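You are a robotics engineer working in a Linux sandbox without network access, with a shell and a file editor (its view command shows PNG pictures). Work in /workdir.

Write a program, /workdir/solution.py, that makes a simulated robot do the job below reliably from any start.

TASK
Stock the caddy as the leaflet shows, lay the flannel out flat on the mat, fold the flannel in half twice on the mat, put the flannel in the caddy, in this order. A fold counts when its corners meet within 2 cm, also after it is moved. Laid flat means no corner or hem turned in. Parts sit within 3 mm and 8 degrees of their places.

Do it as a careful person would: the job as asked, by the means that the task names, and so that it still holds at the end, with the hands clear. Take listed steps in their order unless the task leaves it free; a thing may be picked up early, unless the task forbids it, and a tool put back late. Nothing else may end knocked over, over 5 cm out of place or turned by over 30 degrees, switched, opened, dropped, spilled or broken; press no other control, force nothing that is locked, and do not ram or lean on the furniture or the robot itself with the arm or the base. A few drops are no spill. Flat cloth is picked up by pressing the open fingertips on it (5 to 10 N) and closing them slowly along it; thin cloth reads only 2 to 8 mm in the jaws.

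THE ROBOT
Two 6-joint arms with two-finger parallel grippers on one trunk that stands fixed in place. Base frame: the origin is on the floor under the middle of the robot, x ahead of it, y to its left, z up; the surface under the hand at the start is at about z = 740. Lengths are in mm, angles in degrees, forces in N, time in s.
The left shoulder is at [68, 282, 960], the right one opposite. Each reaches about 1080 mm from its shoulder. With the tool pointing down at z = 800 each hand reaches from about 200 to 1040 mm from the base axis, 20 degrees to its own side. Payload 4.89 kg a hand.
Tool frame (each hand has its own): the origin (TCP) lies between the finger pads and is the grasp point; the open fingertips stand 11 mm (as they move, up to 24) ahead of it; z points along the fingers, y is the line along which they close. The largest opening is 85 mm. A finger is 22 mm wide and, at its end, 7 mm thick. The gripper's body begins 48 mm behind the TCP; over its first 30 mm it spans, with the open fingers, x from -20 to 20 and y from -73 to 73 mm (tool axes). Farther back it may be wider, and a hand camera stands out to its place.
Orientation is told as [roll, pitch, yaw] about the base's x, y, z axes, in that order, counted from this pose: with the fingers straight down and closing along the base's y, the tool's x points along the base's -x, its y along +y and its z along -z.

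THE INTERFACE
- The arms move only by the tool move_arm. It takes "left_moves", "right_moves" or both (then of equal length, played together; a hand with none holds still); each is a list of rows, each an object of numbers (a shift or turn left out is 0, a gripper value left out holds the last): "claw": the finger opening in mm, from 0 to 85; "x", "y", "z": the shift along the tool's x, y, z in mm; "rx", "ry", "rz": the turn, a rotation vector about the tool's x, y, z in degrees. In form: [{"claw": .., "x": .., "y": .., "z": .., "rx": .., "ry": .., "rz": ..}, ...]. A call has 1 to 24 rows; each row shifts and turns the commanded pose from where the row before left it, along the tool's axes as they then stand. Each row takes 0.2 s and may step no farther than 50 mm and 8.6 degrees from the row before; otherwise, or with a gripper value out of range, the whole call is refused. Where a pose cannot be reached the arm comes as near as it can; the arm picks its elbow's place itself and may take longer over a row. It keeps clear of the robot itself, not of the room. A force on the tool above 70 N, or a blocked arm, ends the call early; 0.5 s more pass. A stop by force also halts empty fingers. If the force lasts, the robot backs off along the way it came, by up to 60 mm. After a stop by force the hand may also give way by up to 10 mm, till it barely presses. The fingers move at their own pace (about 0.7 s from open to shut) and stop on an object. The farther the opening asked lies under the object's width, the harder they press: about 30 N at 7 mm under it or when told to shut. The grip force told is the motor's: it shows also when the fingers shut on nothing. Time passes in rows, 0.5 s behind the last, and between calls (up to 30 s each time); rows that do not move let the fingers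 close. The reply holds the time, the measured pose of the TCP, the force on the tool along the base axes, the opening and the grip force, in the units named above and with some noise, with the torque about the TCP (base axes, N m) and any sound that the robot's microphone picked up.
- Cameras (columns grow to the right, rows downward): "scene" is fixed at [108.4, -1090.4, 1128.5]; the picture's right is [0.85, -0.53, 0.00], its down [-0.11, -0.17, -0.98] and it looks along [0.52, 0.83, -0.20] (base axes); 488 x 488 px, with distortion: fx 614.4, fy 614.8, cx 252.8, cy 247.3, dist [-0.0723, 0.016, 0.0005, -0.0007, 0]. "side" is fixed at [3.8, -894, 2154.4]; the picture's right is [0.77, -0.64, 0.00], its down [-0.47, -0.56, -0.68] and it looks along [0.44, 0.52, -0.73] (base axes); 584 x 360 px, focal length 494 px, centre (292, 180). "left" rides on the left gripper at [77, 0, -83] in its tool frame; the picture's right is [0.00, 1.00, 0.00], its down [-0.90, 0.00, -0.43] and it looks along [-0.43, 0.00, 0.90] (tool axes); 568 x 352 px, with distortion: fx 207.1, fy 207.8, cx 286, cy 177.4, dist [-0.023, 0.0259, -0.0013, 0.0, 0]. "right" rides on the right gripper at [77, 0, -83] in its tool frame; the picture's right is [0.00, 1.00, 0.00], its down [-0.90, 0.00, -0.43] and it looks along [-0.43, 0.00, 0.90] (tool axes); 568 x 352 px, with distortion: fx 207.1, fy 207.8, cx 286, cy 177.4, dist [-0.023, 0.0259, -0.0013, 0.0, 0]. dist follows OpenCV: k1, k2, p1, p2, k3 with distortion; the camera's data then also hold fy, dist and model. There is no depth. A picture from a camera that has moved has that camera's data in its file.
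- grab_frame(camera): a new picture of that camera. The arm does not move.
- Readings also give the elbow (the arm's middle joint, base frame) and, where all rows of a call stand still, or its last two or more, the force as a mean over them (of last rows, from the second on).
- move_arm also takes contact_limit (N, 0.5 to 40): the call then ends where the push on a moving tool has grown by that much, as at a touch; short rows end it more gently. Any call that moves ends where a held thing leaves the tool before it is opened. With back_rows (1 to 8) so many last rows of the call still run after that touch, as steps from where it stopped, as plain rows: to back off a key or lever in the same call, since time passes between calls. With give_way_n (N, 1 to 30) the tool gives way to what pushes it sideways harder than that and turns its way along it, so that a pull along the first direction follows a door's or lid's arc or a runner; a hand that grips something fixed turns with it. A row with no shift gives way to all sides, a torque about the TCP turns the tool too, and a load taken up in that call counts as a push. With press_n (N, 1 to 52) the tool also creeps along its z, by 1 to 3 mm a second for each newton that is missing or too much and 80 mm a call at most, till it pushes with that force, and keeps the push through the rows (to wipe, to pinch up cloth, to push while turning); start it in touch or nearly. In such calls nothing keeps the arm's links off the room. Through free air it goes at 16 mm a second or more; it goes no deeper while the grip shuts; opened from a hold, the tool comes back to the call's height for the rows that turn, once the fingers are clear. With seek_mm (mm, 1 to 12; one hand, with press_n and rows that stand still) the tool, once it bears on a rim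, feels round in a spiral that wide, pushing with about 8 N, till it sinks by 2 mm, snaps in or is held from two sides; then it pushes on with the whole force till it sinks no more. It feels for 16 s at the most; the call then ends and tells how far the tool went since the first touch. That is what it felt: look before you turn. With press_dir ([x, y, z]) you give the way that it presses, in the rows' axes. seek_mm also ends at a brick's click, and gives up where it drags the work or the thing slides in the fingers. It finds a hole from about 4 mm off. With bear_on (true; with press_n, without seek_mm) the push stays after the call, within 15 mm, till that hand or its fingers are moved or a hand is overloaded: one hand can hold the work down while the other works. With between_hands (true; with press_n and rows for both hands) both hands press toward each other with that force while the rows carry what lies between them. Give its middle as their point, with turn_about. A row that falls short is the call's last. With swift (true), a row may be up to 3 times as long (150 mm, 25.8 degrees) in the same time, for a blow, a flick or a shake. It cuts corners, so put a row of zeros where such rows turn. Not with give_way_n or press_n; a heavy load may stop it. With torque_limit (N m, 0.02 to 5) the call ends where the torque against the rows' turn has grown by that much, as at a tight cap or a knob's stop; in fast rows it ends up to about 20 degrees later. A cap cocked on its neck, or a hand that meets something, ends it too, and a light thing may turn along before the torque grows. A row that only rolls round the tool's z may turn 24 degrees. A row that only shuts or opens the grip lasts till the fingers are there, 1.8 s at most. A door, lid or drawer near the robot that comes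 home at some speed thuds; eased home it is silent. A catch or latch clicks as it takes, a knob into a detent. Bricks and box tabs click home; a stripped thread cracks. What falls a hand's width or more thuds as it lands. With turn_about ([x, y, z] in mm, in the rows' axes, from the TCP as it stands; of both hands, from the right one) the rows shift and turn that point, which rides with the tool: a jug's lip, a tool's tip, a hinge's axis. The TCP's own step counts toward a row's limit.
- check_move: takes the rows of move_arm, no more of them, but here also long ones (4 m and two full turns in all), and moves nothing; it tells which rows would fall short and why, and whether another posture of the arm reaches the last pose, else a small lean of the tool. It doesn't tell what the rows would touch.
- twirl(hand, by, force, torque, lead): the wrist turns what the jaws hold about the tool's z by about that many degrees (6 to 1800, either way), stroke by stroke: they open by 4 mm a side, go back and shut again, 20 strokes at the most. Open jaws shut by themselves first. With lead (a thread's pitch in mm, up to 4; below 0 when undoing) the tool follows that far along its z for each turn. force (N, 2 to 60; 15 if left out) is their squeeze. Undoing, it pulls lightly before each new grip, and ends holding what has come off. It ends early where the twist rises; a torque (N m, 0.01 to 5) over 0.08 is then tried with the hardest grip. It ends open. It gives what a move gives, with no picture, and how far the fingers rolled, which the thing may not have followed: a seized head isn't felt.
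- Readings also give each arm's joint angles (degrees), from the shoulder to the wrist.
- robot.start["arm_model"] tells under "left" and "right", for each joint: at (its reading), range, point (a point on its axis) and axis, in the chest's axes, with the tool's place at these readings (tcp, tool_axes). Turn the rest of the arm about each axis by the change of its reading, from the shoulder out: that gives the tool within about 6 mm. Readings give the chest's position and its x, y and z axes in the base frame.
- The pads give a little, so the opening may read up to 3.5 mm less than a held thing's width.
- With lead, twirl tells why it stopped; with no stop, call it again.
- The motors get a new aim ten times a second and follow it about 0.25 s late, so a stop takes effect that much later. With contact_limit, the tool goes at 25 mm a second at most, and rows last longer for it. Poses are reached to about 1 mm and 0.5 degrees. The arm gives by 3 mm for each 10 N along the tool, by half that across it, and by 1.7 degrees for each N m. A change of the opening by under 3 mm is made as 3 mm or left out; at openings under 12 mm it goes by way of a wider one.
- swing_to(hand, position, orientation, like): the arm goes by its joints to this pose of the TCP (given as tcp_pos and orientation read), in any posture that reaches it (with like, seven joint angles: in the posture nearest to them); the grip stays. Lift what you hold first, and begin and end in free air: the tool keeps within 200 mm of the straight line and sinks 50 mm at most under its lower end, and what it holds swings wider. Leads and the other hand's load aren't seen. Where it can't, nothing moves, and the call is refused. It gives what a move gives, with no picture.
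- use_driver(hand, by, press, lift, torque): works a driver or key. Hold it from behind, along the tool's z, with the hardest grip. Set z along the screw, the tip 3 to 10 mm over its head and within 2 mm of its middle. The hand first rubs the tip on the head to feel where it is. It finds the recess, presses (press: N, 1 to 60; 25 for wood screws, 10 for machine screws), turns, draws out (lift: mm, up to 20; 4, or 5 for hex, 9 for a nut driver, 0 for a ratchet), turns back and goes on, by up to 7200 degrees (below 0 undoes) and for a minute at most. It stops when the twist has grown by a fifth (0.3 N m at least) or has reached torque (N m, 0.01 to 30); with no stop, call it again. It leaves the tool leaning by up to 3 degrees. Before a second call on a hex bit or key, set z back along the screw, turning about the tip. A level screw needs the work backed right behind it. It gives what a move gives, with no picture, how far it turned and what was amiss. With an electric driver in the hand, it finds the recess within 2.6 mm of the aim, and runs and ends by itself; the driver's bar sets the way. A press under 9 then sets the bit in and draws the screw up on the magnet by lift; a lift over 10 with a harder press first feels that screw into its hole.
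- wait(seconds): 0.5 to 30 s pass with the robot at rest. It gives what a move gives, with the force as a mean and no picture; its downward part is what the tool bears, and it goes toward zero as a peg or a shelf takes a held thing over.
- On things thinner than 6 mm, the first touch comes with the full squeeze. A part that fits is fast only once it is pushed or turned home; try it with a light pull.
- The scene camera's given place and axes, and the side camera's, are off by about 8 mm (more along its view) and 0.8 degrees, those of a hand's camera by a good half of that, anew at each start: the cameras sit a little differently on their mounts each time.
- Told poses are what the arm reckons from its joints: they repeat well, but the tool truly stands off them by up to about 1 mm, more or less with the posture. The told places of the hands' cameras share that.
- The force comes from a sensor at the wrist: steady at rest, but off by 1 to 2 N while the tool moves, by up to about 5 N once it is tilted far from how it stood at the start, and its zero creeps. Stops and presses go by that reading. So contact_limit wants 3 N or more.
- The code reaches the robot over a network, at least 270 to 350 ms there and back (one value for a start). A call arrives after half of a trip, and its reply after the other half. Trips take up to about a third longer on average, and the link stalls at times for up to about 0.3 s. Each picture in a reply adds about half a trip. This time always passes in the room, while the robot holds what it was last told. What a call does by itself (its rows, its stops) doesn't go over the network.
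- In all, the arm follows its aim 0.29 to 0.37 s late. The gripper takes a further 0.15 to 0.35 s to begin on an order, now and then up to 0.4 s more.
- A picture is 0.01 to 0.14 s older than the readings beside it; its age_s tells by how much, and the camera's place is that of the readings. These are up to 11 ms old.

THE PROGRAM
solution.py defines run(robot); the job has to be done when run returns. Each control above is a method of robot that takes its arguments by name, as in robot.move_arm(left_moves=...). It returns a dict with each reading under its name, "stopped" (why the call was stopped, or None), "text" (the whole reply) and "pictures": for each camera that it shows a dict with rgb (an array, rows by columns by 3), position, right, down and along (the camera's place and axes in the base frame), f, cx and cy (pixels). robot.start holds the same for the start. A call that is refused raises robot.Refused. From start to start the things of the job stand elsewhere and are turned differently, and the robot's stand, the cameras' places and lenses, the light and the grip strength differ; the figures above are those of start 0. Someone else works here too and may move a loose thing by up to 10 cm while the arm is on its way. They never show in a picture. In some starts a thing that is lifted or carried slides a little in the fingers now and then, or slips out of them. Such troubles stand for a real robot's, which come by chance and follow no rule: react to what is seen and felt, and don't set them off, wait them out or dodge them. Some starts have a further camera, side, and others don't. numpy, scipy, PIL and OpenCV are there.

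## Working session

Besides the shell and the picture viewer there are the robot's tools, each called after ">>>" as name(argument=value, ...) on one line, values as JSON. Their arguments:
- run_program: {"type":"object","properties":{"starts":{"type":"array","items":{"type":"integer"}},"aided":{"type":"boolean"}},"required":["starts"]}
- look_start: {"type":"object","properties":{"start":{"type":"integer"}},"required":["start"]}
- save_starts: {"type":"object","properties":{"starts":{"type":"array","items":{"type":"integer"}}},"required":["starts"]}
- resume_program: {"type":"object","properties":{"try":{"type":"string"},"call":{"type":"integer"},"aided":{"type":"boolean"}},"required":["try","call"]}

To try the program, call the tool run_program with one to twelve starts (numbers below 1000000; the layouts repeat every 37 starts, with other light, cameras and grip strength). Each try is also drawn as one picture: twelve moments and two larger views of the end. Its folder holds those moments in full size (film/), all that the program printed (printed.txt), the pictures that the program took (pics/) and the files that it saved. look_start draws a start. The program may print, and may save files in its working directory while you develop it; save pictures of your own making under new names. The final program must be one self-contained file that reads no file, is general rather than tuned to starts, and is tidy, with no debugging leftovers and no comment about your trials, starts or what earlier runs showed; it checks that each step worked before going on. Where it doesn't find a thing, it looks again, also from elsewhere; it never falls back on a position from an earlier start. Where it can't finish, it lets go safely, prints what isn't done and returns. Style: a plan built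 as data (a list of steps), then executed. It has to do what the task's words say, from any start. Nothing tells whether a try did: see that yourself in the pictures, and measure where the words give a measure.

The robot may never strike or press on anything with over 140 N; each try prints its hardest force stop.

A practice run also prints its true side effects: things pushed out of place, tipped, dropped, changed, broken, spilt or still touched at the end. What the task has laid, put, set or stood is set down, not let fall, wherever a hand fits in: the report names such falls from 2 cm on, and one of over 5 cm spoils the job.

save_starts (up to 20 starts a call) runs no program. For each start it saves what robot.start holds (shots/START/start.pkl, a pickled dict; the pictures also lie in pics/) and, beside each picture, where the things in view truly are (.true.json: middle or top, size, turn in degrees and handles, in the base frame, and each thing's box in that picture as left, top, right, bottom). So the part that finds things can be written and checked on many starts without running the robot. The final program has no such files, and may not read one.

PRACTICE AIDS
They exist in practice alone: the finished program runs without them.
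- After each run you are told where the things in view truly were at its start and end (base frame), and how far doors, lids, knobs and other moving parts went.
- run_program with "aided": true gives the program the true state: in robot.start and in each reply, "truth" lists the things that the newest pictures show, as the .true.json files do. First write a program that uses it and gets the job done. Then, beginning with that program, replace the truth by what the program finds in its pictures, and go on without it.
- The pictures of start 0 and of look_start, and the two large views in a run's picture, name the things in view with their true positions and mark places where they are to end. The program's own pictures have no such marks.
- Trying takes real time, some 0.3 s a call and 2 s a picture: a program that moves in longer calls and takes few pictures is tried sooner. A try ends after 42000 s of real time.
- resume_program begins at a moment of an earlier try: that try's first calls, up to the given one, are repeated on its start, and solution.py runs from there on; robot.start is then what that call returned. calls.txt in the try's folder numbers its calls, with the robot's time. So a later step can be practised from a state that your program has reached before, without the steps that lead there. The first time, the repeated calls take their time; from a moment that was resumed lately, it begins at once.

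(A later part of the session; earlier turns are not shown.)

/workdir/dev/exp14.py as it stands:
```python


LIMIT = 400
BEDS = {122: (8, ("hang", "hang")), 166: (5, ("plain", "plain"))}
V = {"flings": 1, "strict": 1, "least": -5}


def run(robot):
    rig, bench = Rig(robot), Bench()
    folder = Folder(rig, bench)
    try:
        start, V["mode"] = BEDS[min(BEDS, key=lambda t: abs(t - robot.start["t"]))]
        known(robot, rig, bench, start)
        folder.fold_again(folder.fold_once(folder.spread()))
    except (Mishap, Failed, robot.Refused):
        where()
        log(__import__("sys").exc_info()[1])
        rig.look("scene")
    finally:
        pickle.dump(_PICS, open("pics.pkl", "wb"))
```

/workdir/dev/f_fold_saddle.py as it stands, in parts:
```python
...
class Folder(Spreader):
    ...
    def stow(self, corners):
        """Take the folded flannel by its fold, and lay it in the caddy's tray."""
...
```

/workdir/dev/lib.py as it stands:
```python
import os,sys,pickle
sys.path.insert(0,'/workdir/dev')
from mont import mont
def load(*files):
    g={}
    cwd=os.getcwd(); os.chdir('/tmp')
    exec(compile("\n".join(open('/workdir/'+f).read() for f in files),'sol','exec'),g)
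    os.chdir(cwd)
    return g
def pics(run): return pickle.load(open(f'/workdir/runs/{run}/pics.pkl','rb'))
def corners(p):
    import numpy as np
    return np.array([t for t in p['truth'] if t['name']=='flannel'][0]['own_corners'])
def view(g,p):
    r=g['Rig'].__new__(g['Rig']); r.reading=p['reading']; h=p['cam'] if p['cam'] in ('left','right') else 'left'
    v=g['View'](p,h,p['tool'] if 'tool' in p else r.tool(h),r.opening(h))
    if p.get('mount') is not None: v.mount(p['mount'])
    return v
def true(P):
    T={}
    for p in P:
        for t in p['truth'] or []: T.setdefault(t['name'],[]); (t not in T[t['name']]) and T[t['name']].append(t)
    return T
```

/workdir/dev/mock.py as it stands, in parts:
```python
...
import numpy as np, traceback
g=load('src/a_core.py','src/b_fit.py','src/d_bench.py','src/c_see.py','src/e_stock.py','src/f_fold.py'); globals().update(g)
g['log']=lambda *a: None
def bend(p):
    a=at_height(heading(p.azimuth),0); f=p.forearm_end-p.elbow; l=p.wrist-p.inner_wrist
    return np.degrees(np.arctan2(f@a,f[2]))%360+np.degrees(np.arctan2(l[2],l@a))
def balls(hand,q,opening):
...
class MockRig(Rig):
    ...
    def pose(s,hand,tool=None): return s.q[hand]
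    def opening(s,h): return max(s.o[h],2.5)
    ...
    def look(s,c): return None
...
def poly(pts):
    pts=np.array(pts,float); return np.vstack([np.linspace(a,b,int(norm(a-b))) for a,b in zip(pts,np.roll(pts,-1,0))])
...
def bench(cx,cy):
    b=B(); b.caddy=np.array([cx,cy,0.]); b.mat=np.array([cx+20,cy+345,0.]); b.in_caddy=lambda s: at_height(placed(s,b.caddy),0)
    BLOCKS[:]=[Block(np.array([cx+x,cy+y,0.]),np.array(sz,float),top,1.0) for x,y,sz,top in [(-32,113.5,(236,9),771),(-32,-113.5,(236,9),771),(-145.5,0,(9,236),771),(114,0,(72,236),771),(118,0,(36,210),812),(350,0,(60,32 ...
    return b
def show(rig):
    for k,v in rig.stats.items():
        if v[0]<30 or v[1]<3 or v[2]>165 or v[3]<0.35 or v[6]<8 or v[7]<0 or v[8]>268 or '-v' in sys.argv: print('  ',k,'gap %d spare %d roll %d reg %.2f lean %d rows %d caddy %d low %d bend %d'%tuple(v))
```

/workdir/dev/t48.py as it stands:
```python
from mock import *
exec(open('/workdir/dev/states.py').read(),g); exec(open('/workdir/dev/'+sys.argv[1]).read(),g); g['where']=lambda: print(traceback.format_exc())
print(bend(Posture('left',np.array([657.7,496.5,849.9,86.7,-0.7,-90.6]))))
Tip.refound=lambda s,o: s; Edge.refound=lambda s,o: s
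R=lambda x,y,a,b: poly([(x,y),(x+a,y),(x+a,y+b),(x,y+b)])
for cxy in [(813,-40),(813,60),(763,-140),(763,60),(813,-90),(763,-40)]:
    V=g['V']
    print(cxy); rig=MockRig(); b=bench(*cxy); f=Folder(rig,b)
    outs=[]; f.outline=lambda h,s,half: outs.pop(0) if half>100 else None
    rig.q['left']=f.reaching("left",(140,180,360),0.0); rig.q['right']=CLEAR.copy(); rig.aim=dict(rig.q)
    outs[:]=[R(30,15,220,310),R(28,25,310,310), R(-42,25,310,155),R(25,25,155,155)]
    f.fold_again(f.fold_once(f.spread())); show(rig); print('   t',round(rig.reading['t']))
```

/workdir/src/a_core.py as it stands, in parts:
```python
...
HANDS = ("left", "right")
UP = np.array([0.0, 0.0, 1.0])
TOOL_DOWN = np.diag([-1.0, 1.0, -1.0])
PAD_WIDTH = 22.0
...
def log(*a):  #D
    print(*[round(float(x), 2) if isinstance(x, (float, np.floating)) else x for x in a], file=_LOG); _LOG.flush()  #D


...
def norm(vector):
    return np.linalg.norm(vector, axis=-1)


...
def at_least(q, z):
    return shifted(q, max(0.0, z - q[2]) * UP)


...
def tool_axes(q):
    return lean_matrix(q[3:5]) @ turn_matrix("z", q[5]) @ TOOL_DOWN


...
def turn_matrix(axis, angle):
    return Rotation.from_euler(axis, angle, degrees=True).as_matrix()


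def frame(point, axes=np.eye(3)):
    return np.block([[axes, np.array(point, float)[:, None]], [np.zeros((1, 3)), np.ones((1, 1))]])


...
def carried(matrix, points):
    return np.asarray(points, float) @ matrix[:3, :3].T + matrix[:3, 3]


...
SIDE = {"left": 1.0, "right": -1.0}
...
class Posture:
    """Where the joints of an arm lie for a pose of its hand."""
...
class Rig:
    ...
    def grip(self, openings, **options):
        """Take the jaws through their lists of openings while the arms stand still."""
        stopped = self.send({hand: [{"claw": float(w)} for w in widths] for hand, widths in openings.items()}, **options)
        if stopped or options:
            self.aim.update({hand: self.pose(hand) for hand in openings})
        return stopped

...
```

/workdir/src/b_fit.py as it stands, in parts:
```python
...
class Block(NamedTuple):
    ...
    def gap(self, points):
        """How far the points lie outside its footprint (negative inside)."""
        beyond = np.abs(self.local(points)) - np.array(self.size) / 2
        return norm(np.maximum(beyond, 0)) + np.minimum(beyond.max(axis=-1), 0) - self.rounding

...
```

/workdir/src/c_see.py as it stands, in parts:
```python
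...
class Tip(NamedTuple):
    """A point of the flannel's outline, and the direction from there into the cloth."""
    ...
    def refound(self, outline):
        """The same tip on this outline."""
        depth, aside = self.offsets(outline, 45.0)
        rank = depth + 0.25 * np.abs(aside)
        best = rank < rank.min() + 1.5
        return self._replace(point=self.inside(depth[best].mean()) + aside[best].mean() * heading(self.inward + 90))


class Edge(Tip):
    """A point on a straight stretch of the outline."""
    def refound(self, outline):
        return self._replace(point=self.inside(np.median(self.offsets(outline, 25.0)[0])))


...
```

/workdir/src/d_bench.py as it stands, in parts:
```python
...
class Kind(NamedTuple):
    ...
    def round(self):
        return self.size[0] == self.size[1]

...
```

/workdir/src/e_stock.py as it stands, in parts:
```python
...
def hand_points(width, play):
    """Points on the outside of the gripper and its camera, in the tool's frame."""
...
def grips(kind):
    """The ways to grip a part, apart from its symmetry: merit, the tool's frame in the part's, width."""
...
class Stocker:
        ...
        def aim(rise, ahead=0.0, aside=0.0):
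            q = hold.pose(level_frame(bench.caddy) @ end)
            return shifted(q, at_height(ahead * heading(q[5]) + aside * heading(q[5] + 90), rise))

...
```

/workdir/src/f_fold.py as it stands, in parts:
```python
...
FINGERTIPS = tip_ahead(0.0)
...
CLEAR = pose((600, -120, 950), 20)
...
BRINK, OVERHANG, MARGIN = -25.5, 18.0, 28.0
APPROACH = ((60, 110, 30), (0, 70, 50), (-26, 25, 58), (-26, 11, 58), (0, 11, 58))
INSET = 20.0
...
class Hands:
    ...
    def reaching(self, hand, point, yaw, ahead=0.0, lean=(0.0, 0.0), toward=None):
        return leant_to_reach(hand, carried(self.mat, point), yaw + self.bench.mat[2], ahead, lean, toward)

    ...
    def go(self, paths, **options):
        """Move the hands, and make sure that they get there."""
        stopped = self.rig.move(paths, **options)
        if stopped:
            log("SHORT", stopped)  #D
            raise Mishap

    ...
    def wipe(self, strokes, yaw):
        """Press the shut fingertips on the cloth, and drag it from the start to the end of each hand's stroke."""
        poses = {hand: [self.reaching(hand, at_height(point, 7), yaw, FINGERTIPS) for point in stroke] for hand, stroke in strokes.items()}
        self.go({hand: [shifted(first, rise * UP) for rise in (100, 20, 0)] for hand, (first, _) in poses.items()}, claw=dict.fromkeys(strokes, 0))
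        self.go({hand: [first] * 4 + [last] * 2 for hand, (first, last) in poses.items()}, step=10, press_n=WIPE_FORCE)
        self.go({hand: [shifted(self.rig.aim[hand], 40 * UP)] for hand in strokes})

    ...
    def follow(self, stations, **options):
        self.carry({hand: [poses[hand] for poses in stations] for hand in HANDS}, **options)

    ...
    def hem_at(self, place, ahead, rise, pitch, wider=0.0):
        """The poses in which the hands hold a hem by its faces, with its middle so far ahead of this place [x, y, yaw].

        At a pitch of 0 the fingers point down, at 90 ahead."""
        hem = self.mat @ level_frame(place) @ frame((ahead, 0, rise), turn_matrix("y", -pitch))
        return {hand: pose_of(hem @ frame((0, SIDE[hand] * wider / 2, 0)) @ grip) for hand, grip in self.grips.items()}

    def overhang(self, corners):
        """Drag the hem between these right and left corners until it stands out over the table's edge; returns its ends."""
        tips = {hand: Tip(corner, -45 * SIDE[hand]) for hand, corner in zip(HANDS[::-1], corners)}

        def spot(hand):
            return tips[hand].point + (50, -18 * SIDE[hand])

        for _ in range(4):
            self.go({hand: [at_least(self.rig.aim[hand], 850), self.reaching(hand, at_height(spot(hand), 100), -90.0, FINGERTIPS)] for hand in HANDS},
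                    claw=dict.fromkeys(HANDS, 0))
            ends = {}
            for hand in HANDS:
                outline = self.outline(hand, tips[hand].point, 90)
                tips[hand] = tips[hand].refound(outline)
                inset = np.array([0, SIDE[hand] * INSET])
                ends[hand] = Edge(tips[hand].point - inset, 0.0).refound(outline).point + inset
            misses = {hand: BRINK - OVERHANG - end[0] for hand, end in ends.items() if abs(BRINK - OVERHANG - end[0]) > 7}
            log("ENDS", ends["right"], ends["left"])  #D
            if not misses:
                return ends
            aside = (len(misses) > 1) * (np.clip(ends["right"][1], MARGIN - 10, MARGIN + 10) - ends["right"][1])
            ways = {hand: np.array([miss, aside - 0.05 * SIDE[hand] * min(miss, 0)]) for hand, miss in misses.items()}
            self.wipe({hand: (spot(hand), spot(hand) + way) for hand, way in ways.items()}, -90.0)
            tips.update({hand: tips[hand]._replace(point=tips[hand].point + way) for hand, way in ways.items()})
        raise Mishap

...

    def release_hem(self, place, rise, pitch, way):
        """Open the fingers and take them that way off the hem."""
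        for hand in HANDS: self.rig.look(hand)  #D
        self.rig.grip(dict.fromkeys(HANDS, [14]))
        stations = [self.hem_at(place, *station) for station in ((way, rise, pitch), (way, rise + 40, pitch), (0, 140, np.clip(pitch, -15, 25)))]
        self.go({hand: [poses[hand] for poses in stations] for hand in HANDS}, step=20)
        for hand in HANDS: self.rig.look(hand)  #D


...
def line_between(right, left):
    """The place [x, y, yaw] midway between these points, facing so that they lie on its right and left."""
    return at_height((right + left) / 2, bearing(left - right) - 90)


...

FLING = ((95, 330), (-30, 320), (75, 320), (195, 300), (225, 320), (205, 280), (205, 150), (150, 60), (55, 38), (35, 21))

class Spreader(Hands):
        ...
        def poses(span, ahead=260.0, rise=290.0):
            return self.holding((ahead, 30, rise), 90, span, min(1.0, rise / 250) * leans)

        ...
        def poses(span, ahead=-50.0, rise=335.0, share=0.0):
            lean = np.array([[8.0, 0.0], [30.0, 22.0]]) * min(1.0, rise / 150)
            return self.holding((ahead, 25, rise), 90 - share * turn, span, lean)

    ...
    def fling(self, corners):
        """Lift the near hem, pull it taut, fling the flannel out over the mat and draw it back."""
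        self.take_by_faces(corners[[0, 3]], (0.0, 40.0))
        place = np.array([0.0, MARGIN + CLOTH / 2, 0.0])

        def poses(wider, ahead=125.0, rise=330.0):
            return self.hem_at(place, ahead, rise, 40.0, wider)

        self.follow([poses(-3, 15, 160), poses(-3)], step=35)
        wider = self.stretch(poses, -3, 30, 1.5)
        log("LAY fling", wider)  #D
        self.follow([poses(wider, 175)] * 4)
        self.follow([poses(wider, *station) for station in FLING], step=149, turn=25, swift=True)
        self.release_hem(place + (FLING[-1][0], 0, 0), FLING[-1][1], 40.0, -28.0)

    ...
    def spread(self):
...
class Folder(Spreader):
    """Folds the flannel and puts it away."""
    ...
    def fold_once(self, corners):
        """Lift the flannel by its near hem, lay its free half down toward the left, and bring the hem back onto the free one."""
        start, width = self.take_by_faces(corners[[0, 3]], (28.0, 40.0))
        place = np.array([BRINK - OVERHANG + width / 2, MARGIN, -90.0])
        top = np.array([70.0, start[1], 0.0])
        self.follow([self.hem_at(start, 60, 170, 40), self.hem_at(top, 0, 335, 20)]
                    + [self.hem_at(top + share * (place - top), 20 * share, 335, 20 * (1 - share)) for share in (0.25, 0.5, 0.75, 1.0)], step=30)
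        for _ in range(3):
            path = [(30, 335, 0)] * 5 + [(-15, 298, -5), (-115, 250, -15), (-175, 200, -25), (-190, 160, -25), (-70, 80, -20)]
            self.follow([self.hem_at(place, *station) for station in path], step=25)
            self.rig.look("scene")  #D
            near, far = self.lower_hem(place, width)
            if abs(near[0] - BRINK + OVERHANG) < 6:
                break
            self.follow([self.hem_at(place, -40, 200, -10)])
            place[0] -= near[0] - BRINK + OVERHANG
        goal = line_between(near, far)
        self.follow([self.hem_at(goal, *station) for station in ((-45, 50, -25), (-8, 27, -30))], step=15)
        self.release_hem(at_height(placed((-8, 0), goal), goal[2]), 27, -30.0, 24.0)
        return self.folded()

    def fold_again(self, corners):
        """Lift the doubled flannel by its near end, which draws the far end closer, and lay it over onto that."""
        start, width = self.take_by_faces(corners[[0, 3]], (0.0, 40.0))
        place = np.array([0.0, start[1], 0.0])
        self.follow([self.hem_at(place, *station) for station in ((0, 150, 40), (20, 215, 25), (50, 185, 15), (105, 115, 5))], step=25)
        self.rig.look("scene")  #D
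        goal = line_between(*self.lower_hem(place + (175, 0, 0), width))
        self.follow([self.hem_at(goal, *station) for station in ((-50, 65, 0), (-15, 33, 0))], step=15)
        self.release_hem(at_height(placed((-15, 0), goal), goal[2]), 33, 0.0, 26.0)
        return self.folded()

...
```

```bash
cd /workdir; python3 - <<'E'
import re
s=open('src/f_fold.py').read()
old=s[s.index('    def overhang(self, corners):'):s.index('    def release_hem(')]
new='''    def near_ends(self, corners):
        """Where the near hem, which lies about between these right and left corners, has its ends."""
        self.go({"right": [at_least(self.rig.aim["right"], 850), at_height_of(CLEAR, self.rig.aim["right"][5])],
                 "left": [at_least(self.rig.aim["left"], 850), self.reaching("left", (-10, corners[:, 1].mean() - 10, 170), -90.0)]}, claw={"left": 85})
        outline, ends = self.outline("left", corners.mean(axis=0), 230), []
        for hand, corner in zip(HANDS[::-1], corners):
            inset = np.array([0, SIDE[hand] * INSET])
            ends.append(Edge(Tip(corner, -45 * SIDE[hand]).refound(outline).point - inset, 0.0).refound(outline).point + inset)
        log("ENDS", *ends)  #D
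        return np.array(ends)

    def overhang(self, ends):
        """Drag the near hem until it stands out over the table's edge; returns its right and left end."""
        for _ in range(4):
            misses = BRINK - OVERHANG - ends[:, 0]
            aside = np.clip(ends[0, 1], MARGIN - 10, MARGIN + 10) - ends[0, 1]
            ways = (np.abs(misses) > 7)[:, None] * np.column_stack([misses, aside * (np.abs(misses) > 7).all() + 0.05 * np.minimum(misses, 0) * (1, -1)])
            spots = ends + [(50, 18), (50, -18)]
            if ways.any():
                self.wipe({hand: (spot, spot + way) for hand, spot, way in zip(HANDS[::-1], spots, ways) if way.any()}, -90.0)
            ends = self.near_ends(ends + ways)
            if np.abs(BRINK - OVERHANG - ends[:, 0]).max() < 7:
                return ends
        raise Mishap

    def take_by_faces(self, ends, ways):
        """Take the near hem by its faces, close to its right and left end; returns its place and its length.

        A hand's way tells how far its fingers point to the left, and its yaw."""
        place, width = line_between(*ends), norm(ends[1] - ends[0])
        for hand, end, (toe, yaw) in zip(HANDS, ends[::-1], ways):
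            slant = PAD_WIDTH / 2 * np.sin(np.radians(toe))
            tips = (0, SIDE[hand] * (width / 2 - INSET) + slant, slant + end[0] - BRINK + 1)
            self.grips[hand] = frame(tips, turn_matrix("x", toe) @ turn_matrix("z", yaw) @ TOOL_DOWN) @ frame(-FINGERTIPS * UP)
            self.reversed[hand] = -yaw
        self.go({hand: [self.hem_at(place, *station)[hand] for station in APPROACH] for hand in HANDS}, claw=dict.fromkeys(HANDS, 44))
        for hand in HANDS: self.rig.look(hand)  #D
        self.rig.grip(dict.fromkeys(HANDS, [22, 0]))
        log("HOLDS faces", self.rig.opening("left"), self.rig.opening("right"))  #D
        for hand in HANDS: self.rig.look(hand)  #D
        self.follow([self.hem_at(place, 8, 50, 52)])
        return place, width

'''
s=s.replace(old,new)
s=s.replace('at_height_of(CLEAR, self.rig.aim["right"][5])','pose(CLEAR, self.rig.aim["right"][5])')
s=s.replace("APPROACH = ((60, 110, 30), (0, 70, 50), (-26, 25, 58), (-26, 11, 58), (0, 11, 58))","APPROACH = ((50, 130, 25), (0, 70, 46), (-26, 25, 54), (-26, 12, 54), (0, 12, 54))")
s=s.replace("self.take_by_faces(corners[[0, 3]], (0.0, 40.0))\n        place = np.array([0.0, MARGIN","self.take_by_faces(self.overhang(corners[[0, 3]]), ((0.0, -90.0), (40.0, -90.0)))\n        place = np.array([0.0, MARGIN")
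s=s.replace("self.take_by_faces(corners[[0, 3]], (28.0, 40.0))",'self.take_by_faces(self.overhang(corners[[0, 3]]), ((V.get("tl", 28.0), -90.0), (V.get("tr", 40.0), 90.0)))')
s=s.replace("self.take_by_faces(corners[[0, 3]], (0.0, 40.0))","self.take_by_faces(self.near_ends(corners[[0, 3]]), ((0.0, -90.0), (40.0, -90.0)))")
s=s.replace("(55, 38), (35, 21))","(55, 40), (35, 23))")
open('src/f_fold.py','w').write(s)
E
cat > dev/t49.py <<'E'
# fold_once stations: gap, spare, roll for grip ways
from mock import *
import itertools
g['V']={}
def stats(f,poses):
    a,b=(balls(h,poses[h],0) for h in HANDS)
    D=(norm(a[:,None,:3]-b[:,:3])-a[:,None,3]-b[:,3]); i,j=np.unravel_index(D.argmin(),D.shape)
    P=[Posture(h,poses[h]) for h in HANDS]
    return D.min(),P[0].spare,P[1].spare,P[0].roll,P[1].roll,bend(P[0]),bend(P[1]),min(p.regular for p in P),i,j
def setg(f,ways,width=310):
    for hand,(toe,yaw) in zip(HANDS,ways):
        slant=11*np.sin(np.radians(toe))
        f.grips[hand]=frame((0,SIDE[hand]*(width/2-20)+slant,slant-17),turn_matrix("x",toe)@turn_matrix("z",yaw)@TOOL_DOWN)@frame(-FINGERTIPS*UP)
if __name__=='__main__':
  for cxy in [(813,60),(763,-140),(763,60),(813,-90)]:
    rig=MockRig(); b=bench(*cxy); f=Folder(rig,b)
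    for ways in [((28,-90),(40,90))]:
        setg(f,ways); print(cxy,ways)
        place=np.array([BRINK-18+155,28,-90.]); top=np.array([70,183,0.])
        L=[(np.array([-43.5,183,0]),0,12,54),(top,0,335,20)]+[(top+s*(place-top),20*s,335,20*(1-s)) for s in (.5,.75,1)]+[(place,*s) for s in [(-15, 298, -5), (-115, 250, -15), (-175, 200, -25), (-190, 160, -25), (-70, 80, -20),(-8,27,-30)]]
        for st in L: print('   ',st[0][2],st[1:],'gap %d spare %d %d roll %d %d bend %d %d reg %.2f  %d %d'%stats(f,f.hem_at(*st)))
E
cd dev; python t49.py
```

```text
(813, 60) ((28, -90), (40, 90))
    0.0 (0, 12, 54) gap 167 spare 124 209 roll 101 -67 bend 249 214 reg 0.98  39 47
    0.0 (0, 335, 20) gap 167 spare 265 88 roll 102 -57 bend 134 136 reg 0.91  39 47
    -45.0 (10.0, 335, 10.0) gap 107 spare 178 159 roll 140 -10 bend 131 147 reg 0.98  36 47
    -67.5 (15.0, 335, 5.0) gap 85 spare 140 150 roll 157 13 bend 127 141 reg 0.95  36 47
    -90.0 (20, 335, 0) gap 44 spare 112 116 roll 175 40 bend 125 129 reg 0.88  14 42
    -90.0 (-15, 298, -5) gap 43 spare 131 113 roll -181 42 bend 130 135 reg 0.90  14 42
    -90.0 (-115, 250, -15) gap 48 spare 162 68 roll -172 49 bend 139 139 reg 0.92  24 41
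    -90.0 (-175, 200, -25) gap 49 spare 181 48 roll -165 54 bend 150 146 reg 0.94  24 41
    -90.0 (-190, 160, -25) gap 55 spare 190 38 roll -164 55 bend 155 147 reg 0.94  24 41
    -90.0 (-70, 80, -20) gap 72 spare 179 134 roll -174 49 bend 156 167 reg 0.94  35 47
    -90.0 (-8, 27, -30) gap 73 spare 149 198 roll -176 50 bend 156 189 reg 0.85  35 47
(763, -140) ((28, -90), (40, 90))
    0.0 (0, 12, 54) gap 173 spare 123 229 roll 79 -74 bend 237 238 reg 0.78  41 47
    0.0 (0, 335, 20) gap 173 spare 269 239 roll 80 -70 bend 122 143 reg 0.85  41 47
    -45.0 (10.0, 335, 10.0) gap 134 spare 174 292 roll 123 -21 bend 126 157 reg 0.95  36 47
    -67.5 (15.0, 335, 5.0) gap 103 spare 122 294 roll 142 4 bend 123 155 reg 0.97  36 47
    -90.0 (20, 335, 0) gap 82 spare 80 293 roll 160 30 bend 119 147 reg 0.92  36 47
    -90.0 (-15, 298, -5) gap 79 spare 102 296 roll -196 34 bend 124 154 reg 0.94  36 47
    -90.0 (-115, 250, -15) gap 74 spare 149 261 roll -187 43 bend 133 162 reg 0.94  36 47
    -90.0 (-175, 200, -25) gap 73 spare 175 246 roll -181 49 bend 141 173 reg 0.88  36 47
    -90.0 (-190, 160, -25) gap 73 spare 189 238 roll -180 50 bend 147 176 reg 0.88  36 47
    -90.0 (-70, 80, -20) gap 76 spare 151 286 roll -190 42 bend 146 192 reg 0.89  36 47
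    -90.0 (-8, 27, -30) gap 78 spare 101 231 roll -194 42 bend 137 213 reg 0.79  36 47
(763, 60) ((28, -90), (40, 90))
    0.0 (0, 12, 54) gap 166 spare 78 237 roll 103 -65 bend 259 218 reg 0.99  39 47
    0.0 (0, 335, 20) gap 166 spare 307 123 roll 103 -56 bend 136 141 reg 0.92  39 47
    -45.0 (10.0, 335, 10.0) gap 106 spare 223 188 roll 140 -8 bend 134 149 reg 0.98  36 47
    -67.5 (15.0, 335, 5.0) gap 85 spare 184 176 roll 157 16 bend 131 143 reg 0.95  36 47
    -90.0 (20, 335, 0) gap 45 spare 156 140 roll 174 43 bend 129 130 reg 0.87  14 42
    -90.0 (-15, 298, -5) gap 48 spare 177 138 roll -181 45 bend 134 136 reg 0.89  14 42
    -90.0 (-115, 250, -15) gap 55 spare 210 92 roll -172 52 bend 143 141 reg 0.91  24 41
    -90.0 (-175, 200, -25) gap 59 spare 230 71 roll -165 57 bend 154 150 reg 0.94  26 45
    -90.0 (-190, 160, -25) gap 63 spare 240 61 roll -164 57 bend 160 151 reg 0.93  34 47
    -90.0 (-70, 80, -20) gap 72 spare 229 160 roll -174 51 bend 161 170 reg 0.94  35 47
    -90.0 (-8, 27, -30) gap 73 spare 196 226 roll -177 52 bend 161 192 reg 0.84  36 47
(813, -90) ((28, -90), (40, 90))
    0.0 (0, 12, 54) gap 173 spare 148 297 roll 86 -73 bend 238 228 reg 0.85  41 47
    0.0 (0, 335, 20) gap 173 spare 243 174 roll 86 -67 bend 125 140 reg 0.86  41 47
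    -45.0 (10.0, 335, 10.0) gap 126 spare 148 260 roll 128 -19 bend 125 154 reg 0.96  36 47
    -67.5 (15.0, 335, 5.0) gap 97 spare 100 257 roll 146 5 bend 121 152 reg 0.98  36 47
    -90.0 (20, 335, 0) gap 78 spare 62 229 roll 165 31 bend 117 143 reg 0.92  36 47
    -90.0 (-15, 298, -5) gap 75 spare 82 230 roll -191 34 bend 122 150 reg 0.93  14 42
    -90.0 (-115, 250, -15) gap 63 spare 124 193 roll -183 43 bend 132 156 reg 0.95  14 42
    -90.0 (-175, 200, -25) gap 72 spare 147 176 roll -176 49 bend 141 166 reg 0.90  14 42
    -90.0 (-190, 160, -25) gap 72 spare 159 168 roll -175 49 bend 146 169 reg 0.90  35 47
    -90.0 (-70, 80, -20) gap 74 spare 129 258 roll -185 42 bend 145 184 reg 0.91  36 47
    -90.0 (-8, 27, -30) gap 75 spare 85 302 roll -188 43 bend 139 204 reg 0.81  36 47
```

```bash
cd /workdir; python3 - <<'E'
s=open('src/f_fold.py').read()
old=s[s.index('        self.go({"right": [at_least(self.rig.aim["right"], 850), pose(CLEAR'):s.index('        outline, ends = self.outline(')]
new='''        goals = {"left": self.reaching("left", (10, corners[:, 1].mean(), 170), 0.0), "right": CLEAR}
        self.go({hand: [at_least(self.rig.aim[hand], 850), goals[hand]] for hand in HANDS}, claw={"left": 85})
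'''
s=s.replace(old,new)
s=s.replace("if way.any()}, -90.0)","if way.any()}, 0.0)")
s=s.replace('((V.get("tl", 28.0), -90.0), (V.get("tr", 40.0), 90.0))','((V.get("tl", 22.0), 90.0), (V.get("tr", 36.0), 90.0))')
open('src/f_fold.py','w').write(s)
E
cd dev; python t48.py exp14.py
```

```text
272.79063699332596
(813, -40)Traceback (most recent call last):
  File "/workdir/dev/t48.py", line 12, in <module>
    f.fold_again(f.fold_once(f.spread())); show(rig); print('   t',round(rig.reading['t']))
                             ~~~~~~~~^^
  File "sol", line 1581, in spread
  File "sol", line 1519, in open_up
  File "sol", line 1313, in overview
  File "/workdir/dev/t48.py", line 9, in <lambda>
    outs=[]; f.outline=lambda h,s,half: outs.pop(0) if half>100 else None
                                        ~~~~~~~~^^^
IndexError: pop from empty list
```

```bash
cd /workdir/dev; cat > t48.py <<'E'
from mock import *
exec(open('/workdir/dev/states.py').read(),g); exec(open('/workdir/dev/'+sys.argv[1]).read(),g); g['where']=lambda: print(traceback.format_exc())
Tip.refound=lambda s,o: s; Edge.refound=lambda s,o: s
R=lambda x,y,a,b: poly([(x,y),(x+a,y),(x+a,y+b),(x,y+b)])
for cxy in [(813,-40),(813,60),(763,-140),(763,60),(813,-90),(763,-40)]:
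    V=g['V']
    print(cxy); rig=MockRig(); b=bench(*cxy); f=Folder(rig,b)
    outs=[]; f.outline=lambda h,s,half: outs.pop(0) if half==300 else None
    rig.q['left']=f.reaching("left",(140,180,360),0.0); rig.q['right']=CLEAR.copy(); rig.aim=dict(rig.q)
    outs[:]=[R(30,15,220,310),R(28,25,310,310), R(-42,25,310,155),R(25,25,155,155),R(25,25,155,155)]
    c=f.fold_again(f.fold_once(f.spread()))
    if hasattr(f,'stow'): f.stow(c)
    show(rig); print('   t',round(rig.reading['t']))
E
python t48.py exp14.py
```

```text
(813, -40)
   release_hem<fold_once gap 82 spare 72 roll 45 reg 0.83 lean 45 rows 9 caddy 6 low 5 bend 198
   t 111
(813, 60)
   release_hem<fold_once gap 72 spare 115 roll 50 reg 0.84 lean 45 rows 9 caddy 6 low 5 bend 188
   release_hem<fold_again gap 48 spare -2 roll 122 reg 0.81 lean 39 rows 9 caddy 28 low 17 bend 124
   t 113
(763, -140)
   release_hem<fold_once gap 105 spare 61 roll 41 reg 0.81 lean 45 rows 9 caddy 6 low 5 bend 210
   t 110
(763, 60)
   release_hem<fold_once gap 81 spare 162 roll 52 reg 0.84 lean 45 rows 9 caddy 6 low 5 bend 191
   t 113
(813, -90)
   release_hem<fold_once gap 91 spare 47 roll 42 reg 0.82 lean 45 rows 9 caddy 6 low 5 bend 202
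   t 111
(763, -40)
   release_hem<fold_once gap 100 spare 116 roll 47 reg 0.82 lean 45 rows 9 caddy 6 low 5 bend 202
   t 111
```

```bash
cd /workdir; sed -i 's/V.get("tl", 22.0)/17.0/; s/V.get("tr", 36.0)/36.0/; s/self.take_by_faces(self.near_ends(corners\[\[0, 3\]\]), ((0.0, -90.0), (40.0, -90.0)))/self.take_by_faces(self.near_ends(corners[[0, 3]]), ((0.0, -90.0), (44.0, -90.0)))/' src/f_fold.py; cd dev; python t48.py exp14.py; cd ..; dev/build.sh src/a_core.py src/b_fit.py src/d_bench.py src/c_see.py src/e_stock.py src/f_fold.py dev/states.py dev/exp14.py
```

```text
(813, -40)
   fold_once gap 27 spare 26 roll 83 reg 0.84 lean 58 rows 62 caddy 13 low 8 bend 227
   release_hem<fold_once gap 70 spare 53 roll 45 reg 0.84 lean 45 rows 9 caddy 7 low 5 bend 198
   t 111
(813, 60)
   fold_once gap 15 spare 37 roll 74 reg 0.85 lean 58 rows 62 caddy 13 low 8 bend 229
   release_hem<fold_once gap 61 spare 96 roll 50 reg 0.85 lean 45 rows 9 caddy 7 low 5 bend 188
   release_hem<fold_again gap 57 spare 2 roll 122 reg 0.77 lean 44 rows 9 caddy 27 low 17 bend 129
   t 113
(763, -140)
   release_hem<fold_once gap 108 spare 41 roll 41 reg 0.83 lean 45 rows 9 caddy 7 low 5 bend 210
   t 110
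(763, 60)
   fold_once gap 20 spare 46 roll 72 reg 0.85 lean 58 rows 62 caddy 13 low 8 bend 237
   release_hem<fold_once gap 74 spare 143 roll 52 reg 0.84 lean 45 rows 9 caddy 7 low 5 bend 191
   t 113
(813, -90)
   release_hem<fold_once gap 79 spare 28 roll 42 reg 0.83 lean 45 rows 9 caddy 7 low 5 bend 202
   t 111
(763, -40)
   release_hem<fold_once gap 92 spare 97 roll 47 reg 0.83 lean 45 rows 9 caddy 7 low 5 bend 202
   t 111
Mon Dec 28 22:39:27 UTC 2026
```

```bash
cd /workdir; grep -n "def hand_points" -A16 src/e_stock.py; cd dev; cat > t50.py <<'E'
from t49 import *
rig=MockRig(); b=bench(813,60); f=Folder(rig,b)
for ways in [((26,90),(36,90)),((26,90),(40,90))]:
  setg(f,ways); place=np.array([BRINK-18+155,28,-90.])
  for st in [(-8,27,-30),(16,27,-30),(16,40,-30),(20,335,0)]:
    P=f.hem_at(place,*st)
    for h in HANDS:
        loc=hand_points(14,0); pts=carried(frame(P[h][:3],tool_axes(P[h])),loc)
        d=np.array([np.maximum(k.gap(pts),pts[:,2]-k.top) for k in BLOCKS]); i,j=np.unravel_index(d.argmin(),d.shape)
        print(st,h,round(d.min(),1),i,loc[j],round(stats(f,P)[0]))
E
python t50.py
```

```text
32:def hand_points(width, play):
33-    """Points on the outside of the gripper and its camera, in the tool's frame."""
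34-    tip, inner = tip_ahead(width), (width + play) / 2
35-    profile = ((0, 7, 11), (6, 10, 7), (11, 13.5, 7), (20, 7, 11), (25, 13.5, 7), (38, 15, 14), (48, 22, 14))
36-    points = [(x, y, tip - back) for back, thick, half in profile for x in (-half, 0, half) for y in (inner, inner + thick)]
37-    points += [(x, y, z) for x in (-20, 0, 20) for y in np.linspace(0, 52 + inner / 2, 6) for z in (-48, -78)]
38-    points += [(x, y, -110) for x, y in 45 * heading(np.arange(0, 181, 30)).T]
39-    points += [(84 + x, y, -90 + z) for x, z in 26 * heading(np.arange(0, 360, 45)).T for y in (0, 20)]
40-    return np.vstack([points, np.array(points) * [1, -1, 1]])
41-
42-
43-def clearance(points, blocks):
44-    return min([points[:, 2].min() - TABLE] + [np.maximum(block.gap(points), points[:, 2] - block.top).min() for block in blocks])
45-
46-
47-def grips(kind):
48-    """The ways to grip a part, apart from its symmetry: merit, the tool's frame in the part's, width."""
(-8, 27, -30) left 8.2 0 [ 20.  -55.5 -48. ] 75
(-8, 27, -30) right 54.9 0 [-14.  -22.  -13.7] 75
(16, 27, -30) left 4.8 0 [ 14.  -29.  -23.7] 75
(16, 27, -30) right 39.5 0 [-11.  -14.   24.3] 75
(16, 40, -30) left 13.6 0 [ 14.  -22.  -13.7] 75
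(16, 40, -30) right 39.5 0 [-11.  -14.   24.3] 75
(20, 335, 0) left 225.7 5 [-11.   -7.   24.3] 54
(20, 335, 0) right 277.4 4 [-11.  -14.   24.3] 54
(-8, 27, -30) left 8.2 0 [ 20.  -55.5 -48. ] 83
(-8, 27, -30) right 56.7 0 [-14.  -22.  -13.7] 83
(16, 27, -30) left 4.8 0 [ 14.  -29.  -23.7] 83
(16, 27, -30) right 38.9 0 [-11.  -14.   24.3] 83
(16, 40, -30) left 13.6 0 [ 14.  -22.  -13.7] 83
(16, 40, -30) right 38.9 0 [-11.  -14.   24.3] 83
(20, 335, 0) left 225.7 5 [-11.   -7.   24.3] 39
(20, 335, 0) right 277.2 4 [-11.  -14.   24.3] 39
```

```bash
cd /workdir; python3 - <<'E'
s=open('src/f_fold.py').read()
s=s.replace("((17.0, 90.0), (36.0, 90.0))","((26.0, 90.0), (40.0, 90.0))")
s=s.replace("place = np.array([BRINK - OVERHANG + width / 2, MARGIN, -90.0])","place = np.array([BRINK - OVERHANG + width / 2, MARGIN + 8, -90.0])")
s=s.replace("((-45, 50, -25), (-8, 27, -30))","((-45, 50, -25), (-8, 27, -27))").replace("27, -30.0, 24.0)","27, -27.0, 24.0)")
s=s.replace("((-50, 65, 0), (-15, 33, 0))","((-50, 65, 5), (-15, 33, 5))").replace("33, 0.0, 26.0)","33, 5.0, 26.0)")
open('src/f_fold.py','w').write(s)
E
cd dev; python t48.py exp14.py; cd ..; dev/build.sh src/a_core.py src/b_fit.py src/d_bench.py src/c_see.py src/e_stock.py src/f_fold.py dev/states.py dev/exp14.py
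```

```text
(813, -40)
   t 113
(813, 60)
   t 114
(763, -140)
   t 112
(763, 60)
   t 114
(813, -90)
   t 112
(763, -40)
   t 113
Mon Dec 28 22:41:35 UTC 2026
```

>>> resume_program(try="038_start8", call=48, aided=true)

```text
start 8: the program ran to its end; ended at 298 s after 94 calls; force stops 0; side effects: pk flannel is still touched; picture: runs/040_start8/film.png
truly, at the start (base frame, mm): red compound stick middle [827.0, -92.0, 771.0], turned -80.0 degrees; green compound stick middle [737.0, -181.0, 771.0], turned -111.0 degrees; white compound stick middle [885.0, -123.0, 771.0], turned 94.0 degrees; felt drum middle [794.0, -160.0, 754.0], turned 139.0 degrees; felt drum middle [881.0, -254.0, 754.0], turned 50.0 degrees; polish pot middle [786.0, -233.0, 764.0], turned -90.0 degrees; flannel middle [879.0, 391.0, 764.0], its own corners [[884.0, 495.0, 754.0], [864.0, 398.0, 743.0], [881.0, 261.0, 743.0], [936.0, 411.0, 743.0]], 18% lying open; mat top [833.0, 405.0, 742.0], turned -90.0 degrees; caddy top [781.0, 60.0, 746.0], turned -90.0 degrees; polishing caddy middle [813.0, 60.0, 764.0], turned -90.0 degrees
truly, at the end (base frame, mm): red compound stick middle [827.0, -92.0, 771.0], turned -80.0 degrees; green compound stick middle [737.0, -181.0, 771.0], turned -111.0 degrees; white compound stick middle [885.0, -123.0, 771.0], turned 94.0 degrees; felt drum middle [794.0, -160.0, 754.0], turned 139.0 degrees; felt drum middle [881.0, -254.0, 754.0], turned 50.0 degrees; polish pot middle [786.0, -233.0, 764.0], turned -90.0 degrees; flannel middle [793.0, 318.0, 747.0], its own corners [[848.0, 230.0, 766.0], [862.0, 233.0, 743.0], [866.0, 256.0, 748.0], [853.0, 247.0, 768.0]], 27% lying open; mat top [833.0, 405.0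, 742.0], turned -90.0 degrees; caddy top [781.0, 60.0, 746.0], turned -90.0 degrees; polishing caddy middle [813.0, 60.0, 764.0], turned -90.0 degrees; caddy leaflet middle [1186.0, 94.0, 873.0], turned -87.0 degrees
```

```bash
cd /workdir; cat dev/lc.sh; dev/lc.sh 040_start8 230
```

```text
#!/bin/bash
# compact cloth log
awk '/^   t /{t=$2; if ($0 ~ /force|block|left the/) printf " [[%s]]",substr($0,1,90); next} /^OVERVIEW/{ov=1;next} /^   pic/{ if(ov){printf "\n%d ov%s:%s",t,$2,$NF; ov=0}; next} /^HOLDS/{printf " %s%s%s",substr($2,1,1),$3,($4?"/"$4:"")} /^TAIL /{printf " tail%d",$NF} /^SPAN/{printf " span%d",$2} /^HEM/{printf " hem%d/%s",$2,$3} /^IRON/{printf " iron"} /^LAY/{printf " %s%s%d",$2,(NF>3?$3:""),$NF} /^(MISHAP|LOST|SHORT|FOLDED|STOW|FLAT)/{printf " %s",$0}' runs/$1/log.txt | sed 's/np.float64//g; s/  */ /g' | cut -c1-${2:-230}; echo

123 ov0:0.69 hem306/0.73 f1.6/1.6 fling10
195 ov12:0.95 FLAT? 1.0 [322.8 319.4 286.1 314.5] 9.79 [3.8 9.8 3. 1.6] f0.7/1.6
268 ov28:0.51 FOLDED [316.2 155.4 321.6 168.5] [[-41.0, 30.0], [275.0, 20.0], [286.0, 175.0], [-35.0, 198.0]] f2.1/2.1 SHORT fell short MISHAP run:1673 < fold_again:1632 < release_hem:1454 < go:1291
```

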